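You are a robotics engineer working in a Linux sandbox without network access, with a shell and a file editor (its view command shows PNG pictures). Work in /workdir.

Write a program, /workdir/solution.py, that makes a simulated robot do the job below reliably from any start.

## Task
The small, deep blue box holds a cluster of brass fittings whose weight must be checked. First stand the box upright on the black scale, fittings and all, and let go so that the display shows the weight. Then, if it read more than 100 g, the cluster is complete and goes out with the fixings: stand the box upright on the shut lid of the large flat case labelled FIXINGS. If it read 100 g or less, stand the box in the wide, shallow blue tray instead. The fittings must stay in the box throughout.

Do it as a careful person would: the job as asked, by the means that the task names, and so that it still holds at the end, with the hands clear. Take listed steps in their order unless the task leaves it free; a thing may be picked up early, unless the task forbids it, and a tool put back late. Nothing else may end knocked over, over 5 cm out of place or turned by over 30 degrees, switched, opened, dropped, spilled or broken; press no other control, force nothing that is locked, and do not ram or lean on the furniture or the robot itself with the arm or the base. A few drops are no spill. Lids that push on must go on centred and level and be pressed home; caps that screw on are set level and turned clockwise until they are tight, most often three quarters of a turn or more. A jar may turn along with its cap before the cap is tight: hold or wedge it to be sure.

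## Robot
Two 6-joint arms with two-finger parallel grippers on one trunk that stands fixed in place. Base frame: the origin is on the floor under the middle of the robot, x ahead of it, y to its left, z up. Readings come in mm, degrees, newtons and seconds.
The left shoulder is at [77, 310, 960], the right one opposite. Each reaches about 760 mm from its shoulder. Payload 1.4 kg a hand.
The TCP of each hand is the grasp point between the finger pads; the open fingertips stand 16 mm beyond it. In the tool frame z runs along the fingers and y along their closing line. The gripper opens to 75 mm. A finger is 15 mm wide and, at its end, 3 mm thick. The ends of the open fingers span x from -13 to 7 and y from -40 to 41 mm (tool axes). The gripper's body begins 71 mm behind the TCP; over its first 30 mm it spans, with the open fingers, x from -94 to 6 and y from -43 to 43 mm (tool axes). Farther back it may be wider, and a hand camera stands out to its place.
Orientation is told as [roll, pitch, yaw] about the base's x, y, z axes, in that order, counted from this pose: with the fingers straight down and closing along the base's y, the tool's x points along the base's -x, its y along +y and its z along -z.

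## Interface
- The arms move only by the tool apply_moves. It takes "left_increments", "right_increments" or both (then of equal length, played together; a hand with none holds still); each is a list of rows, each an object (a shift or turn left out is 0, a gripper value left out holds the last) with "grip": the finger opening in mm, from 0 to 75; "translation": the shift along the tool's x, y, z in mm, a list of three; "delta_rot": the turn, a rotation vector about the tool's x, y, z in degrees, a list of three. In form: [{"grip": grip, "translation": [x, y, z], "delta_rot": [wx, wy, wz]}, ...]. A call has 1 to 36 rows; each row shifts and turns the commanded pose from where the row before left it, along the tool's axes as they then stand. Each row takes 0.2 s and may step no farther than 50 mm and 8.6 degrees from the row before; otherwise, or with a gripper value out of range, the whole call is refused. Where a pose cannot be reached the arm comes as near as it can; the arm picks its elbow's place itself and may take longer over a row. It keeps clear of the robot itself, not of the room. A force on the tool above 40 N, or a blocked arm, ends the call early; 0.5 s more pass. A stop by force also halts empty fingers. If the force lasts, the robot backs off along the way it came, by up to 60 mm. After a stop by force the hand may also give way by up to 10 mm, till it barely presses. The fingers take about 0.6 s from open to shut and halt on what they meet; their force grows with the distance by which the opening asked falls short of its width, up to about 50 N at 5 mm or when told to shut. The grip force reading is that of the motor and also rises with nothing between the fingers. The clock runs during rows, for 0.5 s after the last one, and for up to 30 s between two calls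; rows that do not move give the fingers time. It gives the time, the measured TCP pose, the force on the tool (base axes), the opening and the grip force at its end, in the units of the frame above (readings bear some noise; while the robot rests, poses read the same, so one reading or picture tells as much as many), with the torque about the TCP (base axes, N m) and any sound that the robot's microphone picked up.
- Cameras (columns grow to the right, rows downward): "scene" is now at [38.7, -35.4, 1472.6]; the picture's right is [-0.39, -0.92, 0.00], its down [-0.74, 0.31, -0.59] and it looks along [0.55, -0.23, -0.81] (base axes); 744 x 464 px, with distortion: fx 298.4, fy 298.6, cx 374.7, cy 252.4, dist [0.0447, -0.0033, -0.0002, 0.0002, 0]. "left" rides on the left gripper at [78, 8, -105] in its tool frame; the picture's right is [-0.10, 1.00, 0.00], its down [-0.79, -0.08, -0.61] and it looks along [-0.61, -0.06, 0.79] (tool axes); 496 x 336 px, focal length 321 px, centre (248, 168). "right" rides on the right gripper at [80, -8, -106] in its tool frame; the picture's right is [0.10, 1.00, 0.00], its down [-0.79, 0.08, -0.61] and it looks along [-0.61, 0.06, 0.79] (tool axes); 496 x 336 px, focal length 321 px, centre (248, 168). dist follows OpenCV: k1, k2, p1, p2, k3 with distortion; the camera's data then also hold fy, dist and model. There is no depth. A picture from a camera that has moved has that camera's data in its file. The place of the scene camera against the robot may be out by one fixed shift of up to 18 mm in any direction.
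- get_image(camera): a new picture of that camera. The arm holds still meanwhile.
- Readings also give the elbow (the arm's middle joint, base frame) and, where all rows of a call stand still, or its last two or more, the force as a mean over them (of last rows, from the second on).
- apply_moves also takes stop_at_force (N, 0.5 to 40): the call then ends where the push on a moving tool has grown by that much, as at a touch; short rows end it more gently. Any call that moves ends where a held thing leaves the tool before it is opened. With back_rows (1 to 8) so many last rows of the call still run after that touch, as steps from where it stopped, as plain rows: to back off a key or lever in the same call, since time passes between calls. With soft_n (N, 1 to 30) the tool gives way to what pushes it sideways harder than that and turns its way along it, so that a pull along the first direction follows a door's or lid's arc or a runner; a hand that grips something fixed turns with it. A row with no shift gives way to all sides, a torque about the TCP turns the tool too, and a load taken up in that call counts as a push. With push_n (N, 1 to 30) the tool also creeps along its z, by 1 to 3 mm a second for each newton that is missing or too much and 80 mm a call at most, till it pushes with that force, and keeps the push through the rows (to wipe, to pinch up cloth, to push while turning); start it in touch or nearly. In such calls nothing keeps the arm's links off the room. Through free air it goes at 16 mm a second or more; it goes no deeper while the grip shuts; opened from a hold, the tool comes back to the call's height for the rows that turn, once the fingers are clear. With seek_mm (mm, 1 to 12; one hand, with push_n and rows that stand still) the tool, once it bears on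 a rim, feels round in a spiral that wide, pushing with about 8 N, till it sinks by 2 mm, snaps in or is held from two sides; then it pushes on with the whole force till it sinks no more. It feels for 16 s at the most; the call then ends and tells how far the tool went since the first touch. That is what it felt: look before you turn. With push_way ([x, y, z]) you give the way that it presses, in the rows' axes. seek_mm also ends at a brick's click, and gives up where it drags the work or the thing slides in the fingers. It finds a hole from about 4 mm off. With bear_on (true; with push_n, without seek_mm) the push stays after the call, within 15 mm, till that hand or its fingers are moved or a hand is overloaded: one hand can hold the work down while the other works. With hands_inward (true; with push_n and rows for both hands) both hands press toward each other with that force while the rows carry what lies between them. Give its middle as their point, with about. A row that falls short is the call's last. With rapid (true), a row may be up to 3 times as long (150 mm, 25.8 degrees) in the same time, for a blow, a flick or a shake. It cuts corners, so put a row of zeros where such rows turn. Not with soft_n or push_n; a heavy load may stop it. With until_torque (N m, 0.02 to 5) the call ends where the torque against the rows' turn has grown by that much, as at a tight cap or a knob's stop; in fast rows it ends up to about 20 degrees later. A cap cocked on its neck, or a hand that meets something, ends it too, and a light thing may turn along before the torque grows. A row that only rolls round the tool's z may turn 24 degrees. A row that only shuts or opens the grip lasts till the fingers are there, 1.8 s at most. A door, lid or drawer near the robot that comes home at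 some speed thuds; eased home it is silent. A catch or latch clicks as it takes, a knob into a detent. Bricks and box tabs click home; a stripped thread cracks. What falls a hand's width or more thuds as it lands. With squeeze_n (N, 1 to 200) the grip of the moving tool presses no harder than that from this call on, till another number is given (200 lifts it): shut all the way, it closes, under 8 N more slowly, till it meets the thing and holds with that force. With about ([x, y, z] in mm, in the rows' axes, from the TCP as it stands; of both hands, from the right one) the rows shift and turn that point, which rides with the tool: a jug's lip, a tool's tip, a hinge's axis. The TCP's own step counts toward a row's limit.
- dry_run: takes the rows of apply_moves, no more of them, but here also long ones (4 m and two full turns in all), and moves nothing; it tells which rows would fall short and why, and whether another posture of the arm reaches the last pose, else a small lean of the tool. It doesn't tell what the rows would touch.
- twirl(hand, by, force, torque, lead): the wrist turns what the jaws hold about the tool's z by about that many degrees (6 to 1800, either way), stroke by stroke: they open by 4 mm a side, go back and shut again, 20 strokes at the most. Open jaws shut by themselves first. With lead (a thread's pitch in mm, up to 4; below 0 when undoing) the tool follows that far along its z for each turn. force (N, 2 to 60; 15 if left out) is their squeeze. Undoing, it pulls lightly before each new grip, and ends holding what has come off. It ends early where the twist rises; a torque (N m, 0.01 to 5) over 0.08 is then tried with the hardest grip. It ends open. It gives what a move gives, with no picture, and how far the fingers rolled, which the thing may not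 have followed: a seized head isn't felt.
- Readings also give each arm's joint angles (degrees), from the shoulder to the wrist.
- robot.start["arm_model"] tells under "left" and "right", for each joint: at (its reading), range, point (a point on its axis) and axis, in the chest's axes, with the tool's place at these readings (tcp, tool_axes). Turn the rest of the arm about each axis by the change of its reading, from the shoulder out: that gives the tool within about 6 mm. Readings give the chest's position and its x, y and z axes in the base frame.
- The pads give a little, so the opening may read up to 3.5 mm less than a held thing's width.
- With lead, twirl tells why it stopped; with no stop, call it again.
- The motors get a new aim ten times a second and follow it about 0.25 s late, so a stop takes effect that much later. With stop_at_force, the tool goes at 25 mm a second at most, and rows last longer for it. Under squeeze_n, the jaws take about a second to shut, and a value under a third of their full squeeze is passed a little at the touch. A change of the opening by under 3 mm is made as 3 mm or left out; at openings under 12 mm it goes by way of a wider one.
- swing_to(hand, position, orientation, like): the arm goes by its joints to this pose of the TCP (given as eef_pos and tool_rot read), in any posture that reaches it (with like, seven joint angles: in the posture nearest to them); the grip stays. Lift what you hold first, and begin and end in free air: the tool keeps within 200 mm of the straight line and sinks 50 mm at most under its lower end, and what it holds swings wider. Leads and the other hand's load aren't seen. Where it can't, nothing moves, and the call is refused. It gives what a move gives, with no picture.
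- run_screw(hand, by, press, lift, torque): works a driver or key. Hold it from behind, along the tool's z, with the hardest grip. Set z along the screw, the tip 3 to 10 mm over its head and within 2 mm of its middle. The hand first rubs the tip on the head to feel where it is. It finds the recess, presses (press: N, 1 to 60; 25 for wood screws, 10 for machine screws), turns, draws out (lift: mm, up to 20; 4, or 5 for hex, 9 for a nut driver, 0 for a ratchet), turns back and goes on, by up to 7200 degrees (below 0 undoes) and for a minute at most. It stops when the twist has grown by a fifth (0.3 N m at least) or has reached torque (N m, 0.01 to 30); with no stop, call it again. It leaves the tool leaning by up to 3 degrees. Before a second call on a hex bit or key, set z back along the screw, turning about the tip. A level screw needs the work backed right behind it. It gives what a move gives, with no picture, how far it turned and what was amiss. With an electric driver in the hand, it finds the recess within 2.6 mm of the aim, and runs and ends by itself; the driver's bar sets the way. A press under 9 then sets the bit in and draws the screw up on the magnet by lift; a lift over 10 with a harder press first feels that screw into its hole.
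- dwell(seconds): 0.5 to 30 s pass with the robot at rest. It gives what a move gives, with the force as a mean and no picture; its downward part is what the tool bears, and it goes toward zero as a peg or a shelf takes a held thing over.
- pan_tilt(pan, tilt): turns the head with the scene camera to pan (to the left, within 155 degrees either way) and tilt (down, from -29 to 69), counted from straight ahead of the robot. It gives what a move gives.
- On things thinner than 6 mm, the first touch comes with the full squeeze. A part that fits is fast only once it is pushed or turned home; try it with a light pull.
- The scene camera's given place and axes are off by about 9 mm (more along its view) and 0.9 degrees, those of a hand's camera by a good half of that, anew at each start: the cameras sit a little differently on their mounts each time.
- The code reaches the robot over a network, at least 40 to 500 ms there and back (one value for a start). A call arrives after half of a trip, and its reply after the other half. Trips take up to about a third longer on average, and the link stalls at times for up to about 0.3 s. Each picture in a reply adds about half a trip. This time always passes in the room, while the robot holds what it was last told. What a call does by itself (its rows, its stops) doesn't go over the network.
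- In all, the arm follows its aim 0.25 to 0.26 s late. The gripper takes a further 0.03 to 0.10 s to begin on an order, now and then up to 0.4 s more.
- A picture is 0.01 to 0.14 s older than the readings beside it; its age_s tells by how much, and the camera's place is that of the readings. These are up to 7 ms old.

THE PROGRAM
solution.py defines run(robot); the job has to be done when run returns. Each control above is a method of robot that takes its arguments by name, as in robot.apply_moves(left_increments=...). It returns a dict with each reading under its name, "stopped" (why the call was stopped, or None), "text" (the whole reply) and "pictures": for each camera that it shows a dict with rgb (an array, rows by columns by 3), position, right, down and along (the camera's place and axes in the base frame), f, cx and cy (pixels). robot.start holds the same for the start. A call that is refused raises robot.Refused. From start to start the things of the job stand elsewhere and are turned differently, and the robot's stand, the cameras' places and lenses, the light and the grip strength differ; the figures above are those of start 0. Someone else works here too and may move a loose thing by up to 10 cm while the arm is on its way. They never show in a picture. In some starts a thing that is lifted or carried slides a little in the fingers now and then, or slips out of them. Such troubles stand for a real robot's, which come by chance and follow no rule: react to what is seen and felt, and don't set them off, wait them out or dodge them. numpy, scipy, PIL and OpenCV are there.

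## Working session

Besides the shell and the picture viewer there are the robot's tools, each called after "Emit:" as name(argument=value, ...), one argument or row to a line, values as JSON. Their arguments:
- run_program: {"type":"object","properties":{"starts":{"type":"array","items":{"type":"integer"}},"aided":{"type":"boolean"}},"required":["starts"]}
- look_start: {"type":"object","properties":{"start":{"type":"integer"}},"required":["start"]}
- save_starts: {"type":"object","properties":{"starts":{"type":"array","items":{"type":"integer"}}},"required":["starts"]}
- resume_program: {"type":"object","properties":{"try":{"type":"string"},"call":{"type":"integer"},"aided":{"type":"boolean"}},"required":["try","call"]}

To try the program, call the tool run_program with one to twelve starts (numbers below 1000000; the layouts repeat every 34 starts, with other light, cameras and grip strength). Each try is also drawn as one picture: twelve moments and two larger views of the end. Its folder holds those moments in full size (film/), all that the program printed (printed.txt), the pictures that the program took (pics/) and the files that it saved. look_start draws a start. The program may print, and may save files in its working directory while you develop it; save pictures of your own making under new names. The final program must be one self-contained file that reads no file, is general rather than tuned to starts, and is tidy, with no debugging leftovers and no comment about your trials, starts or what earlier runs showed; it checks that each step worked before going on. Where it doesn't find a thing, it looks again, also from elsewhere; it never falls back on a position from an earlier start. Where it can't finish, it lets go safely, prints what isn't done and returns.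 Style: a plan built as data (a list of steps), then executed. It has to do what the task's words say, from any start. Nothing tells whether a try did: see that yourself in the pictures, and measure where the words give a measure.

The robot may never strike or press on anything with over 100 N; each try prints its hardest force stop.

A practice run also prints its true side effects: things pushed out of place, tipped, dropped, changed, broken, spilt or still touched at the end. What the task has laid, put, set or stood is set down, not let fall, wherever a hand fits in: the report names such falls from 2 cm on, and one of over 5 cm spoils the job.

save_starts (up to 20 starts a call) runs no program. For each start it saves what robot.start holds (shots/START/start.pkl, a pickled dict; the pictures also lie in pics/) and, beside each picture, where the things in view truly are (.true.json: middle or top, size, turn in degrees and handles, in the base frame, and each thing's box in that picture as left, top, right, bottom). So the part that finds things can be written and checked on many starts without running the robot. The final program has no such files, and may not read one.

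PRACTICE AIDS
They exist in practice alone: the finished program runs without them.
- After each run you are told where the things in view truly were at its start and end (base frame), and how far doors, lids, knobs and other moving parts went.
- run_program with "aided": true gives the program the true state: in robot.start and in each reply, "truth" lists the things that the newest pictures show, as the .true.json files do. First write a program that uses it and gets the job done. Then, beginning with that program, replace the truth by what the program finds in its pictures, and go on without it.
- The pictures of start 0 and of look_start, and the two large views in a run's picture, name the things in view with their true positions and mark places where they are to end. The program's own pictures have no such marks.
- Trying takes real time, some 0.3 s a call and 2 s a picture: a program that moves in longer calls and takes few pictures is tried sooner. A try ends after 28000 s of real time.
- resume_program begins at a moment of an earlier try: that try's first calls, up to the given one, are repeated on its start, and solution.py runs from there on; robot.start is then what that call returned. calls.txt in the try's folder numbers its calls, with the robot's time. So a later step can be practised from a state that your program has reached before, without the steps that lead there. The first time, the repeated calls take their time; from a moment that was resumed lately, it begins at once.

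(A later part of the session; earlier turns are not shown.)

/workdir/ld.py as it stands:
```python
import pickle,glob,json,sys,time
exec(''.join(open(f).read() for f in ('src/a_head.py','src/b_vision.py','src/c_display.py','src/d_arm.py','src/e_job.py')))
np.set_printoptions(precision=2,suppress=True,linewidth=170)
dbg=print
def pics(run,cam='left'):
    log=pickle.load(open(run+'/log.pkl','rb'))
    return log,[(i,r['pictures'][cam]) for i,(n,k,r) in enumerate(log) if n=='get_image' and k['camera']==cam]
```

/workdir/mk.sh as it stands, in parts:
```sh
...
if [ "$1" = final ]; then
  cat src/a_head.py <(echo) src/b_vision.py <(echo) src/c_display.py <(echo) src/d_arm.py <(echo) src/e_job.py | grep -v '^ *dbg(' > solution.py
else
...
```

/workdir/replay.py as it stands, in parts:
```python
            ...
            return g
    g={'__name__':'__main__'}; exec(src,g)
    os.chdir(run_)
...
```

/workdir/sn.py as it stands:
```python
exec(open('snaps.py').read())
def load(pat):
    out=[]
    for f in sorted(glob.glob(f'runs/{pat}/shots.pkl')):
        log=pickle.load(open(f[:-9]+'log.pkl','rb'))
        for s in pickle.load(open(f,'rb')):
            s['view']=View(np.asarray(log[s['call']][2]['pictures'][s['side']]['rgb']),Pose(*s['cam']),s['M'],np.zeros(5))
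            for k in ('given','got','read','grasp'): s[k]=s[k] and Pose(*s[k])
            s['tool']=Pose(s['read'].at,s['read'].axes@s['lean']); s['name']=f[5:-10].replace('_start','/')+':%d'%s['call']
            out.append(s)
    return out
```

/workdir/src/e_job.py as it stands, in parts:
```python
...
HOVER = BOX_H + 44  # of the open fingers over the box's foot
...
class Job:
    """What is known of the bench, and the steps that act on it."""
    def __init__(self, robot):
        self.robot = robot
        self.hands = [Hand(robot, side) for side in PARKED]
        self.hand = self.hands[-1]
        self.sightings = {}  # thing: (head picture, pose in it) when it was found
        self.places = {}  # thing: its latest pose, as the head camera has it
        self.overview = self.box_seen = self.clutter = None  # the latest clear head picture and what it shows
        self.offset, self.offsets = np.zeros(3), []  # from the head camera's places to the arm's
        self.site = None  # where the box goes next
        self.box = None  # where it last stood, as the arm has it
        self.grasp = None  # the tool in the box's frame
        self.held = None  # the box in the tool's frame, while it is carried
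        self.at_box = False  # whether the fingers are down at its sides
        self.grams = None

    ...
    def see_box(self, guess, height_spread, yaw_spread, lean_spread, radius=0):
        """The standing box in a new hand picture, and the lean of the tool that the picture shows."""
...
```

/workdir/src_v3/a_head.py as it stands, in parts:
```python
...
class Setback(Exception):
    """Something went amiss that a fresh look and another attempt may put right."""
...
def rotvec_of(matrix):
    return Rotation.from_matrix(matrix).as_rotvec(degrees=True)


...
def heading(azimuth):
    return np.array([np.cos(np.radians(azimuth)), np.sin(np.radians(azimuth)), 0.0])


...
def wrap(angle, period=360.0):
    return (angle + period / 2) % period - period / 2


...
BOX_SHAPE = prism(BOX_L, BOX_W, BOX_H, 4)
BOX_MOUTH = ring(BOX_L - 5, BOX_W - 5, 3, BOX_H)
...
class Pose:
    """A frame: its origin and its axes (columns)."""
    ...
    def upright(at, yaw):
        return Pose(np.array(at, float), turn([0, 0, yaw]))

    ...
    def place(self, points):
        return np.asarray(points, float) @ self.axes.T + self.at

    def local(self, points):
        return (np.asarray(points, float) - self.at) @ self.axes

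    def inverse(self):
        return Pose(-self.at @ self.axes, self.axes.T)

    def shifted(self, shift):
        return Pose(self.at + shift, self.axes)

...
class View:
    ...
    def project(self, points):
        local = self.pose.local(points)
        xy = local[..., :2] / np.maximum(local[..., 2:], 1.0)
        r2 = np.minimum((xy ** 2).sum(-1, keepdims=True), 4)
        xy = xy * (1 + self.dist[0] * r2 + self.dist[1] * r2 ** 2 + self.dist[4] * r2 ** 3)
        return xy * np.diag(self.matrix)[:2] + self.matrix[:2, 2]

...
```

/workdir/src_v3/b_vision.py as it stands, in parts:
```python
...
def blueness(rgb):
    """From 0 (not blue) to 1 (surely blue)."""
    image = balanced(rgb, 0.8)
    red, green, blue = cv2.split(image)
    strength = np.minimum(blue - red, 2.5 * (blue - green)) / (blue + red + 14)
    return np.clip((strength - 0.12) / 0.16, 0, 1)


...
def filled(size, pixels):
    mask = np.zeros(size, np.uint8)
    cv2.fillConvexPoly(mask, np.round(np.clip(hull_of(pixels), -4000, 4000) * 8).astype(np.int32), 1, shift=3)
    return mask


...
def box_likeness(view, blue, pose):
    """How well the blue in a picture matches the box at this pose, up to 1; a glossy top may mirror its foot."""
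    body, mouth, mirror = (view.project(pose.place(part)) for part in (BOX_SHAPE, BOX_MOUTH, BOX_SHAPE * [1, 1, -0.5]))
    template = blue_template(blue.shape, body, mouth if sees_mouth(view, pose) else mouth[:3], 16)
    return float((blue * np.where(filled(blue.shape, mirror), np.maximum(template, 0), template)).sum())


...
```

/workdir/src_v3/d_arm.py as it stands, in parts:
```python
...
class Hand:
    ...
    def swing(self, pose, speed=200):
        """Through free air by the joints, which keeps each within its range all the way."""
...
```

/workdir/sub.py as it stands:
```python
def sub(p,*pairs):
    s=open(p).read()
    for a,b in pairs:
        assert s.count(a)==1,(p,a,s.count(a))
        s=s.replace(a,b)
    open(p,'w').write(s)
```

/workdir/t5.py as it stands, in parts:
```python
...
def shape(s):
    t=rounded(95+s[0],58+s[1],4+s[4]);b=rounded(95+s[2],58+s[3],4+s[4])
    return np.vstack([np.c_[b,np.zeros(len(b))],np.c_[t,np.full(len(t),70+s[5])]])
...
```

```bash
cd /workdir && cat src/b_vision.py src/c_display.py
```

```text
# ---------------------------------------------------------------- finding things

def balanced(rgb, blur):
    """The picture, smoothed and freed of its colour cast; most of the room is grey."""
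    image = cv2.GaussianBlur(rgb.astype(np.float32), (0, 0), blur)
    sample = image[::4, ::4].reshape(-1, 3) + 1
    sample = sample[(sample.min(1) > 25) & (sample.max(1) < 240) & (sample.max(1) < 1.5 * sample.min(1))]
    cast = np.median(sample / sample.mean(1, keepdims=True), axis=0) if len(sample) > 200 else np.ones(3)
    return np.minimum(image / cast, 250 / cast.max()).astype(np.float32)


def blueness(rgb):
    """From 0 (not blue) to 1 (surely blue)."""
    image = balanced(rgb, 0.8)
    red, green, blue = cv2.split(image)
    strength = np.minimum(blue - red, 2.5 * (blue - green)) / (blue + red + 14)
    return np.clip((strength - 0.12) / 0.16, 0, 1)


def hull_of(pixels):
    return pixels[cv2.convexHull(pixels.astype(np.float32), returnPoints=False)[:, 0]]


def along_line(pixels, step, closed=True):
    """Evenly spaced points on a polyline, with their normals (outward on a hull)."""
    start, end = (pixels, np.roll(pixels, -1, 0)) if closed else (pixels[:-1], pixels[1:])
    lengths = np.linalg.norm(end - start, axis=1) + 1e-9
    marks = np.r_[0, np.cumsum(lengths)]
    stations = np.linspace(0, marks[-1], int(min(marks[-1] / step, 600)) + 3)[1:-1]
    i = np.searchsorted(marks, stations) - 1
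    tangents = (end - start)[i] / lengths[i, None]
    return start[i] + tangents * (stations - marks[i])[:, None], np.c_[tangents[:, 1], -tangents[:, 0]]


def outside_hull(pixels, points):
    """Signed distance of points from the convex hull of pixels."""
    hull = hull_of(pixels)
    edges = np.roll(hull, -1, 0) - hull
    normals = np.c_[edges[:, 1], -edges[:, 0]] / (np.linalg.norm(edges, axis=1, keepdims=True) + 1e-9)
    return (points @ normals.T - (hull * normals).sum(1)).max(1)


def filled(size, pixels):
    mask = np.zeros(size, np.uint8)
    cv2.fillConvexPoly(mask, np.round(np.clip(hull_of(pixels), -4000, 4000) * 8).astype(np.int32), 1, shift=3)
    return mask


def edges_near(field, pixels, reach, sign=1, hidden=None):
    """Where the field falls (sign -1: rises) outward across the hull, and how many places were tried."""
    points, normals = along_line(hull_of(pixels), 3)
    offsets = np.arange(-reach - 1, reach + 1.01, 0.5)
    probes = points[:, None] + normals[:, None] * offsets[:, None]
    tried = ((points > 2) & (points < np.array(field.shape[::-1]) - 3)).all(1)
    if hidden is not None:
        tried &= map_coordinates(hidden, [points[:, 1], points[:, 0]], order=0) == 0
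    profile = sign * map_coordinates(field, [probes[..., 1], probes[..., 0]], order=1, mode="nearest")
    fall = profile[:, :-4] - profile[:, 4:]
    found = tried & (fall.max(1) > 7)
    return (points + normals * offsets[2:-2][fall.argmax(1), None])[found], int(tried.sum())


def blue_template(size, body, mouth, border):
    """Weights that favour blue on the walls of an open-topped shape, given in pixels, and none around it."""
    body, mouth = filled(size, body).astype(np.float32), filled(size, mouth).astype(np.float32)
    halo = cv2.dilate(body, cv2.getStructuringElement(cv2.MORPH_ELLIPSE, (2 * int(border) + 1,) * 2)) - body
    walls = body * (1 - 0.8 * mouth)
    return walls / max(walls.sum(), 1) - halo / max(halo.sum(), 1)


def box_likeness(view, blue, pose):
    """How well the blue in a picture matches the box at this pose, up to 1; a glossy top may mirror its foot."""
    body, mouth, mirror = (view.project(pose.place(part)) for part in (BOX_SHAPE, BOX_MOUTH, BOX_SHAPE * [1, 1, -0.5]))
    template = blue_template(blue.shape, body, mouth if sees_mouth(view, pose) else mouth[:3], 16)
    return float((blue * np.where(filled(blue.shape, mirror), np.maximum(template, 0), template)).sum())


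def sees_mouth(view, box):
    return box.local(view.pose.at)[2] > BOX_H + 5


def match_blue(view, blue, shape, mouth, near, yaws, radius, hidden=None):
    """Best upright place of a blue, open-topped shape within radius (mm) of near: (score, pose)."""
    evidence = (2 * blue - 1) * (1 if hidden is None else 1 - hidden)
    middle = np.array(near, float) + UP * shape[:, 2].max() / 2
    depth = max(view.pose.local(middle)[2], 60.0)
    zoom = min(1.0, 0.5 * depth / view.matrix[0, 0])
    evidence = cv2.resize(evidence.astype(np.float32), None, fx=zoom, fy=zoom, interpolation=cv2.INTER_AREA)
    pixels_per_mm = zoom * view.matrix[0, 0] / depth
    span = int(np.linalg.norm(shape, axis=1).max() * pixels_per_mm * 1.5) + 8
    reach = int(radius * pixels_per_mm) + 2
    centre = view.project(middle)
    corner = np.round((centre + 0.5) * zoom - 0.5) - span
    size = (2 * span + 1, 2 * span + 1)
    window = cv2.warpAffine(evidence, np.c_[np.eye(2), reach - corner], (size[0] + 2 * reach,) * 2)
    best = (-1.0, None, 0.0)
    for yaw in yaws:
        pose = Pose.upright(near, yaw)
        parts = [(view.project(pose.place(part)) + 0.5) * zoom - 0.5 - corner for part in (shape, mouth)]
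        template = blue_template(size, *parts, 7 * pixels_per_mm + 1)
        _, score, _, spot = cv2.minMaxLoc(cv2.matchTemplate(window, template, cv2.TM_CCORR))
        if score / 2 > best[0]:
            best = (score / 2, centre + (np.array(spot) - reach) / zoom, yaw)
    score, pixel, yaw = best
    return score, Pose.upright(np.r_[view.on_level(pixel, middle[2])[0, :2], near[2]], yaw)


def fit_box(view, model, spreads, reaches, hidden=None):
    """Fit the box's outline and mouth to the picture's blue edges.

    model(x) gives the box's pose for parameters x, each of which may stray from 0 by about its spread.
    Returns x and the share of the visible outline that lies on an edge.
    """
    image = balanced(view.rgb, 0.7)
    field = image[..., 2] - image[..., 0]
    x, share = np.zeros(len(spreads)), 0.0
    for reach in reaches:
        outline, tried = edges_near(field, view.project(model(x).place(BOX_SHAPE)), reach, 1, hidden)
        mouth = edges_near(field, view.project(model(x).place(BOX_MOUTH)), reach, -1, hidden)[0]
        if not sees_mouth(view, model(x)):
            mouth = mouth[:0]
        if len(outline) < 12:
            return x, 0.0
        weight, slack = 6 / np.sqrt(len(outline)), max(1.0, reach / 3)

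        def misfit(x):
            pose = model(x)
            gaps = np.r_[outside_hull(view.project(pose.place(BOX_SHAPE)), outline),
                         outside_hull(view.project(pose.place(BOX_MOUTH)), mouth)] / slack
            gaps = np.sign(gaps) * np.sqrt(np.log1p(gaps ** 2))
            gaps[len(outline):] *= 0.3
            return np.r_[weight * gaps, x / spreads]

        x = least_squares(misfit, x, x_scale=spreads, max_nfev=15).x
        share = np.sum(np.abs(outside_hull(view.project(model(x).place(BOX_SHAPE)), outline)) < max(2, 0.75 * reach)) / tried
    return x, share


def in_work_area(point):
    return WORK_AREA[0] < point[0] < WORK_AREA[1] and WORK_AREA[2] < point[1] < WORK_AREA[3]


def blue_spots(view, blue, z):
    """Places at height z where sizeable blue patches lie."""
    count, _, stats, centres = cv2.connectedComponentsWithStats((blue > 0.5).astype(np.uint8))
    spots = [view.on_level(centres[i], z)[0] for i in range(1, count) if stats[i, cv2.CC_STAT_AREA] > 60]
    return [spot for spot in spots if in_work_area(spot)]


def find_boxes(view, z):
    """Every (quality, pose) at which a head picture shows the box standing upright at height z."""
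    blue = blueness(view.rgb)
    for spot in blue_spots(view, blue, z + BOX_H / 2):
        pose = Pose.upright(np.r_[spot[:2], z], 0)
        for radius in (60, 20):
            score, pose = match_blue(view, blue, BOX_SHAPE, BOX_MOUTH, pose.at, np.arange(0, 180, 10), radius)

        def model(x):
            return Pose.upright(pose.at + [x[0], x[1], 0], pose.yaw + x[2])

        if score > 0.55:
            x, share = fit_box(view, model, np.array([20.0, 20, 20]), (3, 2, 2))
            dbg("head box", z, round(score, 2), round(share, 2), model(x).at, round(model(x).yaw))
            if share > 0.65:
                yield score + share, model(x)


def find_tray(view):
    blue = blueness(view.rgb)
    best = (0.7, None)
    for spot in blue_spots(view, blue, BENCH_Z + TRAY_H / 2):
        pose = Pose.upright(np.r_[spot[:2], BENCH_Z], 0)
        for radius in (100, 20):
            score, pose = match_blue(view, blue, TRAY_SHAPE, TRAY_SHAPE / 100, pose.at, np.arange(0, 180, 4), radius)
        best = max(best, (score, pose), key=lambda found: found[0])
    return best[1]


def find_clutter(view):
    """Points on the top of the yellow things that lie about, such as the roll of tape."""
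    red, green, blue = cv2.split(balanced(view.rgb, 1.5))
    yellow = (2 * green - red - blue > 0.24 * (green + 15)) & (red > 0.85 * green)
    rows, columns = np.nonzero(yellow[::3, ::3])
    return view.on_level(3 * np.c_[np.r_[0, columns], np.r_[0, rows]], CLUTTER_Z)


def match_flat(view, fields, z, rate):
    """Best pose of a flat pattern at height z: (score, pose).

    rate(mean) scores every place at once; mean(name, rect) averages a field over a rectangle of the pattern.
    """
    def search(centre, half, step, yaws):
        grid = np.arange(-half, half + step / 2, step)
        flat = view.flatten(np.dstack(list(fields.values())), Pose.upright(centre, 0), grid, grid)
        middle, size = (len(grid) - 1) / 2, (len(grid),) * 2
        best = (-np.inf, None)
        for yaw in yaws:
            turned = cv2.warpAffine(flat, cv2.getRotationMatrix2D((middle, middle), float(yaw), 1), size)
            layers = dict(zip(fields, cv2.split(turned)))

            def mean(name, rect):
                window = tuple(2 * int(side / step / 2) + 1 for side in rect[2:])
                shift = np.array([[1, 0, -rect[0] / step], [0, 1, -rect[1] / step]])
                return cv2.warpAffine(cv2.blur(layers[name], window), shift, size)

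            _, score, _, (column, row) = cv2.minMaxLoc(rate(mean))
            if score > best[0]:
                best = (score, Pose.upright(Pose.upright(centre, yaw).place([grid[column], grid[row], 0]), yaw))
        return best

    _, rough = search([np.mean(WORK_AREA[:2]), np.mean(WORK_AREA[2:]), z], 750, 6, np.arange(0, 360, 6))
    return search(rough.at, 260, 2, rough.yaw + np.arange(-6, 6.1, 1.5))


def shade_fields(view):
    """Per-pixel cues, judged against the typical brightness of the work area."""
    image = balanced(view.rgb, 0.6)
    grey = image.mean(2)
    area = view.flatten(grey, Pose.upright([0, 0, BENCH_Z], 0), np.arange(400, 900, 10), np.arange(-300, 400, 10))
    shade = np.log((grey + 5) / (np.median(area[area > 0]) + 5)) if area.any() else 0 * grey
    known = 1 - cv2.dilate(blueness(view.rgb), np.ones((3, 3)))
    yellow = (np.minimum(image[..., 0], 1.3 * image[..., 1]) - image[..., 2]) / (image[..., 0] + 15)
    return {"shade": shade, "dark": np.clip(-(shade + 0.65) / 0.3, -1, 1) * known,
            "yellow": np.clip((yellow - 0.45) / 0.2, 0, 1)}


def find_scale(view):
    """The scale's top: a black plate with a pale display at one end and a maker's name at the other."""
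    def rate(mean):
        sides = [(s * (SCALE_L / 2 + 12), 0, 14, SCALE_W - 40) for s in (-1, 1)]
        ends = [(0, s * (SCALE_W / 2 + 12), SCALE_L - 40, 14) for s in (-1, 1)]
        border = sum(mean("dark", rect) for rect in sides + ends) / 4
        plate = mean("dark", (0, 5, SCALE_L - 6, SCALE_W - 70))
        corners = sum(mean("dark", (s * 58, t * 88, 40, 34)) for s in (-1, 1) for t in (-1, 1)) / 4
        return 0.35 * plate + 0.2 * corners - 0.3 * border - 0.15 * mean("dark", DISPLAY)

    score, pose = match_flat(view, shade_fields(view), SCALE_Z, rate)
    dbg("scale", round(score, 2), pose.at, round(pose.yaw))
    return pose if score > 0.66 else None


def find_lid(view):
    """The case's lid: a white, lettered label, a yellow latch and two dark pads."""
    def rate(mean):
        x, y, length, width = LABEL
        paper = mean("shade", (x, y - 20, length - 8, width - 48))
        around = [(x - length / 2 - 10, y, 14, width), (x + length / 2 + 10, y, 14, width),
                  (x, y - width / 2 - 10, length, 14), (x, y + width / 2 + 10, length, 14)]
        label = sum(np.clip(paper - mean("shade", rect), -0.3, 0.3) for rect in around) / 1.2
        pads = sum(np.clip(paper - mean("shade", rect), 0, 1) for rect in LID_PADS) / 2
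        return 0.5 * label + 0.35 * mean("yellow", LATCH) + 0.15 * pads

    score, pose = match_flat(view, shade_fields(view), LID_Z, rate)
    dbg("lid", round(score, 2), pose.at, round(pose.yaw))
    return pose if score > 0.55 else None


def follow(before, pose, size, after):
    """Where a thing seen at pose in one head picture lies in a later one, which may hide half of it; or None."""
    step, reach = 3.0, 50

    def slopes(view, frame, margin):
        xs, ys = (step * np.arange(-n, n + 1) for n in (side / 2 // step + margin for side in size))
        flat = cv2.GaussianBlur(np.log(view.flatten(view.rgb, frame, xs, ys).mean(2, np.float32) + 15), (0, 0), 0.8)
        slope = np.dstack([cv2.Sobel(flat, -1, 1, 0), cv2.Sobel(flat, -1, 0, 1)]) / 8
        return slope / np.sqrt((slope ** 2).sum(2, keepdims=True) + 0.06 ** 2)

    pattern = slopes(before, pose, 3)
    best = (0.25, None)
    for yaw in range(-45, 46, 3):
        frame = Pose.upright(pose.at, pose.yaw + yaw)
        scores = cv2.matchTemplate(slopes(after, frame, 3 + reach), pattern, cv2.TM_CCORR) / (pattern ** 2).sum()
        _, score, _, spot = cv2.minMaxLoc(scores)
        if score > best[0]:
            best = (score, Pose(frame.place([*(step * (np.array(spot) - reach)), 0]), frame.axes))
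        if yaw == 0:
            unmoved = scores[reach, reach]
    dbg("follow", size, round(unmoved, 2), round(best[0], 2), best[1] and (best[1].at - pose.at, round(wrap(best[1].yaw - pose.yaw))))
    return pose if unmoved > 0.85 * best[0] else best[1]


def fingertip_shift(views):
    """How far the hand camera truly sits from its given place, from the open fingers in its pictures.

    The views are in tool axes. Returns the shift and how well the fingers matched (0 to 1).
    """
    directions = []
    for view in views:
        image = cv2.GaussianBlur(np.sqrt(view.rgb.astype(np.float32) + 4), (0, 0), 0.9)
        gx, gy = cv2.Sobel(image, -1, 1, 0) / 8, cv2.Sobel(image, -1, 0, 1) / 8
        xx, xy, yy = (gx * gx).mean(2), (gx * gy).mean(2), (gy * gy).mean(2)
        directions.append(np.array([xx - yy, 2 * xy]) / (xx + yy + 0.015))
    directions = np.mean(directions, axis=0)
    tips = np.array([FINGER[3] * [1, side, 1] for side in (-1, 1)])

    def camera(shift):
        return replace(views[0], pose=views[0].pose.shifted(shift))

    shift = np.zeros(3)
    for reach in (48, 6, 3):
        seen, scores = [], []
        for side in (-1, 1):
            outline = camera(shift).project(FINGER * [1, side, 1])
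            points, normals = along_line(outline, 2, closed=False)
            weights = 1 / (1 + np.linalg.norm(points - outline[3], axis=1) / 40)
            votes = sum(weight * factor * cv2.getRectSubPix(layer, (2 * reach + 1,) * 2, tuple(point))
                        for point, (nx, ny), weight in zip(points, normals, weights / weights.sum())
                        for layer, factor in zip(directions, (nx * nx - ny * ny, 2 * nx * ny)))
            _, score, _, spot = cv2.minMaxLoc(votes)
            seen.append(outline[3] + spot - reach)
            scores.append(score)
        shift = least_squares(lambda s: (camera(s).project(tips) - seen).ravel(), shift).x
    return shift, min(scores)


# ---------------------------------------------------------------- reading the display

GLYPH_ART = """
.:+++:.. ..:++... .:++++.. .:++++.. ...:++:. :++++++. .:++++.. +++++++: .:++++:. .:+++:.. ........
:##+##:. .+###:.. :##+##+. :##+##+. ...+##:. :##++::. .+#+##+. +++++##: :##:+#+. :##+##:. ........
:#+.:#+. :++##:.. +#+.:##. +#:.:#+. ..:###:. :#+..... :#+.:+:. ....:#+. +#+.:##: +#:.:#+. .:::::::
+#:.:##. ..:##:.. .:..:##. ....:#+. .:#++#:. +#+::... +#:..... ....+#:. +#+.:#+. +#:.:##: :###+##+
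+#:..##: ..:##:.. ....+#+. ..::+#:. .+#:+#:. +#####:. +#++#+:. ...:#+.. :+#++#:. +#:.:##: +#+::##+
+#:..##: ..:##:.. ...+##:. ..+##+.. :#+.+#:. +#+:+##: +##++#+. ..:##:.. .+###+:. +##:+##: ##:..+#+
+#:..##: ..:##:.. ..+#+:.. ...:+#+. +#:.+#:. .:..:##: +#+.:##: ..:#+... +#+.:##: .+##+##: ##:..+#+
+#:.:##: ..:##:.. .+#+:... .:..:##: #######+ .....+#: +#:..##: ..+#:... ##:..##: ....:##: ##:..+#+
:#+.:#+. ..:##:.. :##:.... +#:.:##: :+++##+: ++:.:##: +#+.:##: .:##:... +#:.:##: :+:.:#+. ##+.:##+
:##+##:. :++##++: +##++++: +##+##+. ....+#:. +##+##+. :##++#+. .:##:... +##:+#+. :##+##:. +##++##+
.:+##+.. :+++##+: ++++##+: .+###+:. ....++:. .+###+:. .:+##+:. .:++.... .:+##+:. .:###:.. .+##++#+
........ ........ ........ ........ ........ ........ ........ ........ ........ ........ .::..+#:
........ ........ ........ ........ ........ ........ ........ ........ ........ ........ :#+::##:
........ ........ ........ ........ ........ ........ ........ ........ ........ ........ :+####:.
"""
GLYPHS = {sign: np.float32([[".:+#".index(dot) / 3 for dot in line.split()[i]] for line in GLYPH_ART.split("\n")[1:-1]])
          for i, sign in enumerate("0123456789g")}


def display_ink(view, scale):
    """The display, straightened at 2 pixels a mm, as ink from 0 to 1; None unless all of it shows."""
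    length, width = (int(2 * side) for side in DISPLAY[2:])
    grid = np.arange(-70, 70, 0.5)
    frame = Pose(scale.place([*DISPLAY[:2], 0]), scale.axes)
    flat = view.flatten(view.rgb.astype(np.float32), frame, grid, -grid, cv2.INTER_CUBIC)
    paleness = np.minimum(flat[..., 1], 1.3 * flat[..., 0])
    blank = cv2.morphologyEx(paleness, cv2.MORPH_CLOSE, cv2.getStructuringElement(cv2.MORPH_ELLIPSE, (19, 19)))
    template = cv2.GaussianBlur(np.pad(np.ones((width, length), np.float32), 10), (0, 0), 1.5)
    corner = cv2.minMaxLoc(cv2.matchTemplate(blank, template, cv2.TM_CCOEFF))[3]
    warp = np.float32([[1, 0, corner[0]], [0, 1, corner[1]]])
    try:
        for blur in (15, 3):
            likeness, warp = cv2.findTransformECC(template, blank, warp, cv2.MOTION_AFFINE, (3, 60, 1e-4), None, blur)
    except cv2.error:
        return None
    ink = np.clip(1 - paleness / np.maximum(blank, 1), 0, 1)
    ink = cv2.warpAffine(ink, warp, template.shape[::-1], flags=cv2.INTER_LINEAR | cv2.WARP_INVERSE_MAP)
    return np.pad(ink[13:-13, 13:-13], 3) if likeness > 0.85 else None


def read_grams(ink):
    """The centred number before the "g", or None where a digit is in doubt."""
    def likeness(image, pattern):
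        return cv2.matchTemplate(image, pattern, cv2.TM_CCOEFF_NORMED).max()

    readings = []
    for count, blur in product(range(1, 5), (0.8, 1.4, 2.0)):
        glyphs = {sign: cv2.GaussianBlur(cv2.resize(glyph, (16, 28)), (0, 0), blur, borderType=cv2.BORDER_CONSTANT)
                  for sign, glyph in GLYPHS.items()}
        zoom = 16 / min(23.7, 104 / (count + 1.6))
        size = (16 * count + 26 + 28, 28 + 6)
        text = cv2.getRectSubPix(cv2.resize(ink, None, fx=zoom, fy=zoom, interpolation=cv2.INTER_AREA), size,
                                 tuple(np.array(ink.shape[::-1]) * zoom / 2 - 0.5))
        text = cv2.GaussianBlur(text, (0, 0), 0.6)
        ranks = [sorted((likeness(text[:, 12 + 16 * i:32 + 16 * i], glyphs[digit]), digit) for digit in "0123456789")
                 for i in range(count)]
        digits = "".join(rank[-1][1] for rank in ranks)
        gap = np.zeros((28, 9), np.float32)
        whole = likeness(text, np.hstack([gap, *(glyphs[digit] for digit in digits), gap, glyphs["g"], gap]))
        readings.append((whole, min(rank[-1][0] - rank[-2][0] for rank in ranks), int(digits)))
    whole, lead, grams = max(readings)
    return grams if whole > 0.8 and lead > 0.02 else None
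```

```bash
cd /workdir && cat snaps.py | head -30; cat > t40.py <<'E'
exec(open('sn.py').read())
from types import SimpleNamespace as NS
from multiprocessing import Pool
S=[s for s in load(sys.argv[1]) if s['kind']=='box' and s['got']]
def one(a):
    i,d,dy,seed=a; s=S[i]; rng=np.random.default_rng(seed)
    hand=NS(picture=lambda:s['view'],hidden=lambda:s['hidden'],pose=s['tool'],lean=s['lean'])
    job=NS(hand=hand); k=dict(s['extra'][2])
    g=Pose.upright(s['given'].at+d*heading(rng.uniform(0,360)),s['given'].yaw+rng.uniform(-dy,dy))
    try: got,lean=Job.see_box(job,g,**k)
    except Setback: return 'radius' in k,d,'rej',None
    e=s['got'].local(got.at); ey=wrap(got.yaw-s['got'].yaw); el=np.linalg.norm(rotvec_of(lean@s['extra'][0].T))
    ok=abs(e[0])<10 and abs(e[1])<6 and abs(e[2])<10 and abs(ey)<5
    return 'radius' in k,d,'ok' if ok else 'BAD',(s['name'],e.round(),round(ey),round(el,1))
rng=np.random.default_rng(0)
A=[(int(i),d,int(sys.argv[2]),n) for d in (15,30,50,70,100) for n,i in enumerate(rng.choice(len(S),60))]
with Pool(8) as p: R=p.map(one,A)
from collections import Counter
for k,v in sorted(Counter(r[:3] for r in R).items()): print(k,v)
for r in R:
    if r[2]=='BAD': print(r)
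E
nproc; time python3 t40.py '020*' 0 2>&1 | tail -70
```

```text
exec(open('ld.py').read())
def load():
    out=[]
    for f in sorted(glob.glob('runs/01[1-9]_start*/snap*.pkl')):
        for tag,rgb,at,axes,M,hat,haxes,tat,taxes,hid,truth in pickle.load(open(f,'rb')):
            t=[x for x in truth or [] if x['name']=='junction box']
            out.append(dict(name=f[5:-4]+tag,view=View(rgb,Pose(at,axes),M,np.zeros(5)),held=Pose(hat,haxes),tool=Pose(tat,taxes),hidden=hid,truth=t and t[0]))
    return out
def draw(own,poses,name=''):
    im=np.ascontiguousarray(own.rgb[...,::-1])
    for p,c in zip(poses,((0,255,255),(0,0,255),(0,255,0))):
        if p is None: continue
        for S in (BOX_SHAPE,BOX_MOUTH): cv2.polylines(im,[np.round(hull_of(own.project(p.place(S)))).astype(np.int32)],True,c,1)
        e=np.round(own.project(p.place([[-BOX_L/2,-BOX_W/2,35],[-BOX_L/2,BOX_W/2,35]]))).astype(np.int32); cv2.polylines(im,[e],False,c,1)
    cv2.putText(im,name,(4,330),0,0.5,(0,255,255),1)
    return im
def grid(ims,cols,scale=1):
    ims=ims+[ims[0]*0]*(-len(ims)%cols)
    return cv2.resize(np.vstack([np.hstack(ims[i:i+cols]) for i in range(0,len(ims),cols)]),None,fx=scale,fy=scale,interpolation=cv2.INTER_AREA)
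2
coarse [482.53  93.04 735.  ]
see box [482.45  97.53 735.2 ] -43.2 share 0.99 lean [-0.78  1.24 -1.26]
see box [711.54 207.87 764.59] -5.1 share 0.47 lean [ 1.29  0.26 -0.31]
see box [561.01 197.6  761.87] -14.4 share 0.43 lean [-0.86  4.8  -1.26]
coarse [603.91 -92.36 806.  ]
see box [600.88 -92.65 805.42] -29.7 share 0.94 lean [-0.34  6.04 -3.14]
coarse [638.15 271.28 753.  ]
see box [642.82 269.08 749.34] -2.8 share 0.98 lean [-2.06 -2.25 -1.05]
coarse [594.73 132.7  735.  ]
see box [587.   132.63 734.55] -44.2 share 0.99 lean [ 0.76  0.13 -0.28]
coarse [596.54 210.41 753.  ]
see box [596.62 210.51 751.75] -9.5 share 0.99 lean [-1.09  1.53 -1.01]
coarse [605.24 109.45 735.  ]
see box [605.04 118.39 737.32] -45.1 share 0.53 lean [-3.3   2.63  0.91]
coarse [520.56 127.17 735.  ]
see box [516.63 134.69 734.78] -45.1 share 0.98 lean [-1.85  1.56 -1.63]
see box [425.4  144.12 725.19] -44.2 share 0.63 lean [-1.31  3.85 -0.83]
see box [584.19 -84.34 778.11] -31.6 share 0.08 lean [ 1.43 -0.76 -1.41]
coarse [475.07 165.38 735.  ]
see box [474.88 171.53 732.53] -46.6 share 0.99 lean [ 0.6  -1.54 -1.27]
see box [ 534.86 -196.89  794.39] -36.6 share 0.4 lean [ 0.49 -0.78 -3.5 ]
see box [443.4   55.94 720.52] -43.1 share 0.27 lean [-0.32  2.49  0.65]
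see box [630.37 158.71 747.42] -6.3 share 0.21 lean [ 0.72  0.05 -1.05]
see box [734.44 101.52 735.3 ] -46.1 share 0.29 lean [ 0.65  0.13 -0.75]
see box [528.12  21.18 744.62] -44.3 share 0.22 lean [-0.25  1.2   0.64]
coarse [700.87 -92.1  806.  ]
see box [672.94 -98.27 799.12] -22.5 share 0.77 lean [ 2.11 -1.48  1.87]
see box [531.05 199.85 712.48] -45.6 share 0.27 lean [ 4.05 -1.37 -2.47]
see box [ 501.04 -217.    792.15] -36.0 share 0.66 lean [ 1.29 -1.24 -4.18]
coarse [660.52 189.54 753.  ]
see box [656.6  192.98 757.48] -10.1 share 0.99 lean [-2.43  3.26 -0.51]
see box [691.55 162.56 771.14] -0.8 share 0.47 lean [-0.04  2.19 -2.77]
see box [ 517.55 -114.09  802.46] -34.0 share 0.62 lean [ 0.03 -1.39 -2.34]
see box [423.39 232.39 719.85] -45.8 share 0.82 lean [-2.72 -0.83 -1.1 ]
(False, 15, 'ok') 27
(False, 30, 'BAD') 4
(False, 30, 'ok') 17
(False, 30, 'rej') 12
(False, 50, 'BAD') 1
(False, 50, 'ok') 11
(False, 50, 'rej') 25
(False, 70, 'BAD') 2
(False, 70, 'ok') 2
(False, 70, 'rej') 23
(False, 100, 'BAD') 4
(False, 100, 'ok') 1
(False, 100, 'rej') 27
(True, 15, 'ok') 33
(True, 30, 'ok') 27
(True, 50, 'BAD') 1
(True, 50, 'ok') 21
(True, 50, 'rej') 1
(True, 70, 'ok') 30
(True, 70, 'rej') 3
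(True, 100, 'BAD') 1
(True, 100, 'ok') 19
(True, 100, 'rej') 8
(False, 30, 'BAD', ('020/119:61', array([-22.,  -3.,   2.]), 1, np.float64(0.8)))
(False, 30, 'BAD', ('020/121:144', array([-16.,   2.,   7.]), 0, np.float64(0.6)))
(False, 30, 'BAD', ('020/121:79', array([-26.,  10.,   3.]), 1, np.float64(1.1)))
(False, 30, 'BAD', ('020/120:61', array([-28.,   8.,   9.]), -2, np.float64(3.3)))
(True, 50, 'BAD', ('020/123:11', array([ 57., -20.,   4.]), 1, np.float64(13.5)))
(False, 50, 'BAD', ('020/113:58', array([-53.,  62.,  -6.]), 0, np.float64(2.9)))
(False, 70, 'BAD', ('020/121:116', array([-77.,   0., -11.]), 1, np.float64(0.5)))
(False, 70, 'BAD', ('020/123:15', array([-74.,  -1., -17.]), 0, np.float64(0.5)))
(False, 100, 'BAD', ('020/115:102', array([-81.,   1.,  -9.]), -3, np.float64(1.4)))
(True, 100, 'BAD', ('020/119:100', array([13.,  1.,  2.]), 1, np.float64(4.0)))
(False, 100, 'BAD', ('020/121:144', array([-60., -88.,  -2.]), -2, np.float64(2.2)))
(False, 100, 'BAD', ('020/121:116', array([-103.,    4.,    8.]), 0, np.float64(0.2)))
(False, 100, 'BAD', ('020/117:14', array([-83.,   1., -10.]), 0, np.float64(0.2)))
real	0m14.667s
user	0m27.770s
sys	0m0.498s
```

```bash
cd /workdir && cat > t41.py <<'E'
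exec(open('sn.py').read())
dbg=lambda *a:None
from types import SimpleNamespace as NS
from multiprocessing import Pool
S=[s for s in load(sys.argv[1]) if s['kind']=='box' and s['got']]
def moved_pic(s,d,ang,dyaw):
    v=s['view']; tool=Pose(s['tool'].at,s['read'].axes@s['extra'][0]); size=v.rgb.shape[:2]
    new=Pose.upright(s['got'].at+d*heading(s['got'].yaw+ang),s['got'].yaw+dyaw)
    pr=lambda b,P:v.project((tool.inverse()@b).place(P))
    old=cv2.dilate(filled(size,pr(s['got'],BOX_SHAPE)),np.ones((9,9),np.uint8))>0
    free=s['hidden']==0; rgb=v.rgb.copy(); bl=blueness(rgb)
    col=np.median(rgb[old&(bl>0.8)],axis=0); ring_=cv2.dilate(old.astype(np.uint8),np.ones((21,21),np.uint8))>0
    rgb[old]=np.median(rgb[ring_&~old&free],axis=0)
    rgb[(filled(size,pr(new,BOX_SHAPE))>0)&free]=col; rgb[(filled(size,pr(new,BOX_MOUTH))>0)&free]=col*0.4
    return replace(v,rgb=cv2.GaussianBlur(rgb,(0,0),0.7)),new,tool
def one(a):
    i,d,dy,seed=a; s=S[i]; rng=np.random.default_rng(seed); ang=rng.uniform(0,360); dyaw=rng.uniform(-dy,dy)
    v,new,tool=moved_pic(s,d,ang,dyaw) if d else (s['view'],s['got'],None)
    hand=NS(picture=lambda:v,hidden=lambda:s['hidden'],pose=s['tool'],lean=s['lean'])
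    job=NS(hand=hand); k=dict(s['extra'][2])
    try: got,lean=Job.see_box(job,s['given'],**k)
    except Setback: return 'radius' in k,d,'rej',None
    e=new.local(got.at); ey=wrap(got.yaw-new.yaw); el=np.linalg.norm(rotvec_of(lean@s['extra'][0].T))
    ok=abs(e[0])<12 and abs(e[1])<6 and abs(e[2])<10 and abs(ey)<6
    lk=box_likeness(v,blueness(v.rgb),Pose(s['tool'].at,s['read'].axes@lean).inverse()@got)
    return 'radius' in k,d,'ok' if ok else 'BAD',(s['name'],round(ang),round(dyaw),e.round(),round(ey),round(float(el),1),round(lk,2),round(float(np.linalg.norm((got.at-s['given'].at)[:2]))))
if __name__=='__main__':
    rng=np.random.default_rng(0)
    A=[(i,0,0,0) for i in range(len(S))]+[(int(i),d,int(sys.argv[2]),n+d*100) for d in (15,30,50,70,100) for n,i in enumerate(rng.choice(len(S),100))]
    with Pool(2) as p: R=p.map(one,A)
    from collections import Counter
    for k,v in sorted(Counter(r[:3] for r in R).items()): print(k,v,end='; ')
    print()
    for w in (False,True): print('nominal',w,'likeness',np.sort([r[3][6] for r in R if r[1]==0 and r[0]==w and r[3]])[:12],'shift',np.sort([r[3][7] for r in R if r[1]==0 and r[0]==w and r[3]])[-8:])
    for r in R:
        if r[2]=='BAD': print(r)
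E
time python3 t41.py '02*' 0 2>&1 | tail -40; python3 t41.py '019*' 25 2>&1 | tail -50
```

```text
(False, 0, 'ok') 34; (False, 15, 'ok') 48; (False, 30, 'BAD') 2; (False, 30, 'ok') 41; (False, 30, 'rej') 16; (False, 50, 'BAD') 1; (False, 50, 'ok') 13; (False, 50, 'rej') 35; (False, 70, 'BAD') 2; (False, 70, 'ok') 7; (False, 70, 'rej') 39; (False, 100, 'BAD') 1; (False, 100, 'ok') 1; (False, 100, 'rej') 46; (True, 0, 'ok') 34; (True, 15, 'ok') 52; (True, 30, 'ok') 41; (True, 50, 'ok') 47; (True, 50, 'rej') 4; (True, 70, 'BAD') 4; (True, 70, 'ok') 45; (True, 70, 'rej') 3; (True, 100, 'BAD') 3; (True, 100, 'ok') 38; (True, 100, 'rej') 11; 
nominal False likeness [0.8  0.81 0.81 0.82 0.83 0.83 0.83 0.84 0.86 0.88 0.88 0.88] shift [5 5 5 5 6 8 8 9]
nominal True likeness [0.82 0.83 0.83 0.83 0.83 0.83 0.83 0.84 0.84 0.84 0.84 0.85] shift [14 14 16 18 21 22 25 28]
(False, 30, 'BAD', ('020/121:79', 307, 0, array([-48.,  23.,   5.]), -1, 1.4, 0.66, 33))
(False, 30, 'BAD', ('020/119:61', 43, 0, array([-51., -13.,   4.]), 1, 1.0, 0.51, 32))
(False, 50, 'BAD', ('020/113:58', 310, 0, array([-69.,  33.,   7.]), 0, 1.4, 0.5, 41))
(True, 70, 'BAD', ('020/113:10', 187, 0, array([20., -1.,  2.]), 0, 1.0, 0.84, 59))
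(True, 70, 'BAD', ('020/112:31', 205, 0, array([13., -1.,  1.]), 0, 1.1, 0.88, 59))
(True, 70, 'BAD', ('020/121:76', 202, 0, array([13., -0.,  1.]), 0, 0.9, 0.84, 60))
(False, 70, 'BAD', ('020/123:60', 348, 0, array([ -2.,   1., -16.]), 1, 0.6, 0.58, 63))
(True, 70, 'BAD', ('020/122:56', 187, 0, array([14., -0.,  2.]), 0, 0.3, 0.86, 55))
(False, 70, 'BAD', ('020/119:61', 329, 0, array([-84.,  33.,   6.]), -1, 1.1, 0.54, 27))
(False, 100, 'BAD', ('020/123:60', 186, 0, array([ 42.,   4., -13.]), 0, 0.4, 0.61, 61))
(True, 100, 'BAD', ('020/123:11', 45, 0, array([42., -1., -2.]), 0, 4.2, 0.57, 143))
(True, 100, 'BAD', ('020/120:101', 258, 0, array([ 12., -11.,  11.]), 0, 7.0, 0.61, 117))
(True, 100, 'BAD', ('020/115:11', 204, 0, array([22., -2.,  1.]), -1, 6.0, 0.86, 82))
(False, 50, 'BAD', ('019/22:113', 311, 23, array([-35.,  31.,   5.]), -23, 1.3, 0.98, 24))
(True, 50, 'BAD', ('019/5:11', 111, -19, array([-13.,   7.,   2.]), 13, 12.6, 0.96, 52))
(True, 50, 'BAD', ('019/17:103', 298, -13, array([-8.,  8.,  1.]), 8, 8.2, 0.98, 33))
(True, 50, 'BAD', ('019/16:96', 111, -21, array([-28.,  -7.,   1.]), 13, 12.9, 0.93, 80))
(False, 50, 'BAD', ('019/100:65', 3, -11, array([-6.,  4.,  1.]), 8, 0.9, 0.95, 46))
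(True, 50, 'BAD', ('019/28:103', 276, -18, array([-7.,  6.,  2.]), 12, 11.2, 0.98, 30))
(True, 50, 'BAD', ('019/32:106', 240, 23, array([ 2., -5.,  1.]), -15, 14.6, 0.97, 55))
(False, 50, 'BAD', ('019/5:15', 38, 12, array([-1., -6.,  1.]), -9, 0.9, 0.95, 46))
(True, 70, 'BAD', ('019/100:11', 278, 12, array([-11.,  -5.,   1.]), -8, 7.8, 0.95, 67))
(True, 70, 'BAD', ('019/19:150', 185, -17, array([ -5., -10.,   1.]), 11, 11.1, 0.98, 76))
(True, 70, 'BAD', ('019/19:11', 122, 10, array([ 3., -1.,  4.]), -7, 7.2, 0.91, 58))
(True, 70, 'BAD', ('019/31:41', 41, 16, array([ -3., -10.,   1.]), -4, 4.1, 0.97, 69))
(True, 70, 'BAD', ('019/9:104', 68, -10, array([-13.,   3.,   4.]), 7, 5.4, 0.96, 80))
(True, 70, 'BAD', ('019/32:106', 195, 11, array([5., 2., 1.]), -7, 7.2, 0.98, 69))
(True, 70, 'BAD', ('019/5:98', 162, -11, array([-9., -6.,  1.]), 7, 6.8, 0.98, 83))
(False, 70, 'BAD', ('019/22:59', 161, -24, array([42.,  7., -0.]), 23, 3.0, 0.77, 31))
(True, 70, 'BAD', ('019/22:56', 262, 20, array([-6., -1.,  2.]), -6, 4.8, 0.96, 69))
(False, 70, 'BAD', ('019/22:113', 318, 21, array([-38.,  32.,   4.]), -21, 0.9, 0.96, 28))
(True, 70, 'BAD', ('019/100:11', 55, -19, array([-23.,  10.,   1.]), 13, 12.2, 0.93, 86))
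(True, 70, 'BAD', ('019/22:150', 194, -18, array([-6., -8.,  1.]), 12, 11.5, 0.98, 80))
(True, 70, 'BAD', ('019/19:110', 288, 20, array([-10.,  -3.,   1.]), -8, 4.5, 0.93, 76))
(True, 70, 'BAD', ('019/28:62', 331, 12, array([17., -7., -1.]), -6, 2.4, 0.9, 87))
(True, 70, 'BAD', ('019/9:60', 327, -11, array([-3.,  6.,  2.]), 8, 1.5, 0.94, 64))
(False, 70, 'BAD', ('019/16:14', 19, 21, array([-31.,   2.,   7.]), -20, 0.7, 0.87, 36))
(True, 70, 'BAD', ('019/28:62', 81, 11, array([-2., -6.,  2.]), -7, 1.5, 0.76, 65))
(False, 70, 'BAD', ('019/28:65', 329, 3, array([-45.,  19.,   5.]), -4, 0.6, 0.85, 21))
(False, 70, 'BAD', ('019/17:15', 355, -14, array([-10.,   5.,   2.]), 12, 0.7, 0.94, 62))
(True, 70, 'BAD', ('019/32:106', 70, 19, array([ 15., -22.,   2.]), -12, 11.6, 0.91, 63))
(False, 70, 'BAD', ('019/22:153', 8, -23, array([-39., -22.,   9.]), 18, 1.3, 0.78, 23))
(True, 70, 'BAD', ('019/9:129', 344, -14, array([-4.,  0.,  6.]), 6, 4.3, 0.93, 63))
(True, 70, 'BAD', ('019/100:11', 87, 20, array([  8., -19.,   1.]), -13, 12.7, 0.94, 65))
(True, 70, 'BAD', ('019/28:11', 291, 12, array([-14.,  -7.,   2.]), -8, 7.6, 0.89, 79))
(True, 100, 'BAD', ('019/19:150', 302, -10, array([ 1., 10.,  2.]), 6, 6.1, 0.98, 94))
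(True, 100, 'BAD', ('019/17:67', 296, -22, array([-3., 15.,  3.]), 12, 3.8, 0.8, 97))
(True, 100, 'BAD', ('019/16:10', 45, 18, array([ -3., -13.,   3.]), -17, 2.7, 0.76, 82))
(True, 100, 'BAD', ('019/17:11', 59, -11, array([-14.,   8.,   2.]), 7, 7.1, 0.87, 97))
(True, 100, 'BAD', ('019/32:11', 97, -23, array([-20.,  -2.,   2.]), 15, 13.0, 0.96, 115))
(True, 100, 'BAD', ('019/5:98', 42, 10, array([  8., -18.,   3.]), -6, 6.1, 0.96, 98))
(False, 100, 'BAD', ('019/32:65', 11, -18, array([-43., -16.,  10.]), 15, 1.6, 0.93, 56))
(True, 100, 'BAD', ('019/100:62', 241, -22, array([7., 5., 1.]), 7, 5.5, 0.96, 91))
(True, 100, 'BAD', ('019/19:11', 138, -13, array([-6., -2.,  2.]), 8, 7.6, 0.97, 89))
(True, 100, 'BAD', ('019/19:88', 91, 24, array([  1., -13.,   2.]), -13, 4.0, 0.77, 94))
(True, 100, 'BAD', ('019/22:150', 67, -19, array([-28.,   0.,   3.]), 12, 10.0, 0.86, 106))
(True, 100, 'BAD', ('019/100:108', 43, 25, array([  8., -39.,   1.]), -15, 14.3, 0.97, 100))
(True, 100, 'BAD', ('019/17:67', 317, -9, array([-3.,  7., -1.]), 3, 2.3, 0.78, 102))
(True, 100, 'BAD', ('019/32:11', 281, 16, array([-18.,  -5.,   2.]), -10, 9.3, 0.86, 105))
(True, 100, 'BAD', ('019/5:11', 109, 19, array([ 11., -15.,   1.]), -12, 12.1, 0.93, 76))
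(True, 100, 'BAD', ('019/22:150', 84, -7, array([-12.,   0.,   3.]), 4, 4.0, 0.78, 106))
(True, 100, 'BAD', ('019/5:11', 243, 18, array([-17.,   3.,   1.]), -12, 10.5, 0.95, 111))
(True, 100, 'BAD', ('019/5:57', 228, -21, array([ 7.,  1., -1.]), 7, 5.4, 0.95, 92))
real	0m27.007s
user	0m52.626s
sys	0m0.228s
```

```bash
cd /workdir && python3 - <<'E'
import pickle,glob,numpy as np
D=[];Y=[]
for f in sorted(glob.glob('runs/0[12]*/shots.pkl')):
    for s in pickle.load(open(f,'rb')):
        if s['kind']=='box' and s['got'] and 'radius' not in s['extra'][2]:
            d=s['got'][0]-s['given'][0]; D.append((round(float(np.linalg.norm(d[:2])),1),round(float(d[2]),1),f[5:-10],s['call']))
D.sort(); print(len(D)); print(D[-15:]); print(np.percentile([d[0] for d in D],[50,90,99]))
E
```

```text
166
[(6.5, -2.6, '015_start34', 103), (7.0, -1.2, '015_start30', 101), (7.1, 3.5, '019_start16', 61), (7.3, 5.1, '015_start26', 57), (7.3, 12.1, '013_start8', 58), (7.4, 8.5, '015_start37', 59), (7.7, 6.7, '019_start16', 100), (8.0, 3.7, '020_start118', 99), (8.4, 8.0, '020_start115', 131), (8.5, 7.7, '020_start115', 102), (8.6, 8.8, '015_start21', 82), (8.7, 9.1, '015_start21', 57), (8.8, 6.4, '013_start16', 171), (9.0, 8.8, '015_start21', 105), (11.0, 9.3, '017_start105', 86)]
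[3.1  6.2  8.87]
```

```bash
cd /workdir && python3 - <<'E'
from sub import sub
sub('src/e_job.py',
("""        hand = self.hand
        hand.swing(self.box @ self.grasp.shifted([-25, 0, HOVER - self.grasp.at[2]]), speed=140)
        self.box, hand.lean = self.see_box(self.box, height_spread=12, yaw_spread=1.5, lean_spread=0.8)
        tool, self.at_box = self.box @ self.grasp, True
""","""        hand = self.hand
        hand.swing(self.box @ self.grasp.shifted([-25, 0, HOVER - self.grasp.at[2]]), speed=140)
        box, lean = self.see_box(self.box, height_spread=12, yaw_spread=1.5, lean_spread=0.8)
        if np.linalg.norm((box.at - self.box.at)[:2]) > 18:
            raise Setback("the box has been moved")
        self.box, hand.lean, self.at_box = box, lean, True
        tool = box @ self.grasp
"""))
E
./mk.sh; cat t13.py; cat ld.py
```

```text
exec(open('ld.py').read())
class R: pass
for s in range(int(sys.argv[1]),int(sys.argv[2])):
    r=R(); r.start=pickle.load(open(f'shots/{s}/start.pkl','rb'))
    T={t['name']:t for t in json.load(open(f'shots/{s}/pics/000_scene.true.json'))['things']}
    j=Job(r); out=[]; dbg=lambda *a: out.append(a)
    b=np.array(T['junction box']['centre']); sc=T['mixing scale']
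    j.places={SCALE:Pose.upright(np.r_[sc['centre'][:2],753],sc['yaw']),LID:Pose.upright(b+[59,-396,40],-135)}
    j.clutter=b+[-116,-145,0]+np.array([57*heading(a) for a in range(0,360,5)])
    j.box_seen=Pose.upright(b-UP*35,135); t=time.time(); txt=str(s)
    for sites in ((ON_SCALE,),(ON_LABEL,ON_LID_CORNER,ON_SCALE),(ON_LABEL,ON_LID_CORNER,ON_SCALE)):
        if j.stands_at(ON_LABEL): break
        try: j.choose_hand(*sites)
        except Setback as e: txt+=' FAIL'; break
        g,sh=j.goal_at(j.site,j.hand,j.grasp); o=out[-1]
        txt+=f' {"SCL"[(0,-118,0).index(o[1][0]) if o[1][1]!=-30 else 2]}{o[2][0]}:{o[4]}/{-o[3][0]:.0f}/{o[3][2]:.0f}/{sh}'; j.box_seen=g
    print(txt,end=' | ')
import pickle,glob,json,sys,time
exec(''.join(open(f).read() for f in ('src/a_head.py','src/b_vision.py','src/c_display.py','src/d_arm.py','src/e_job.py')))
np.set_printoptions(precision=2,suppress=True,linewidth=170)
dbg=print
def pics(run,cam='left'):
    log=pickle.load(open(run+'/log.pkl','rb'))
    return log,[(i,r['pictures'][cam]) for i,(n,k,r) in enumerate(log) if n=='get_image' and k['camera']==cam]
```

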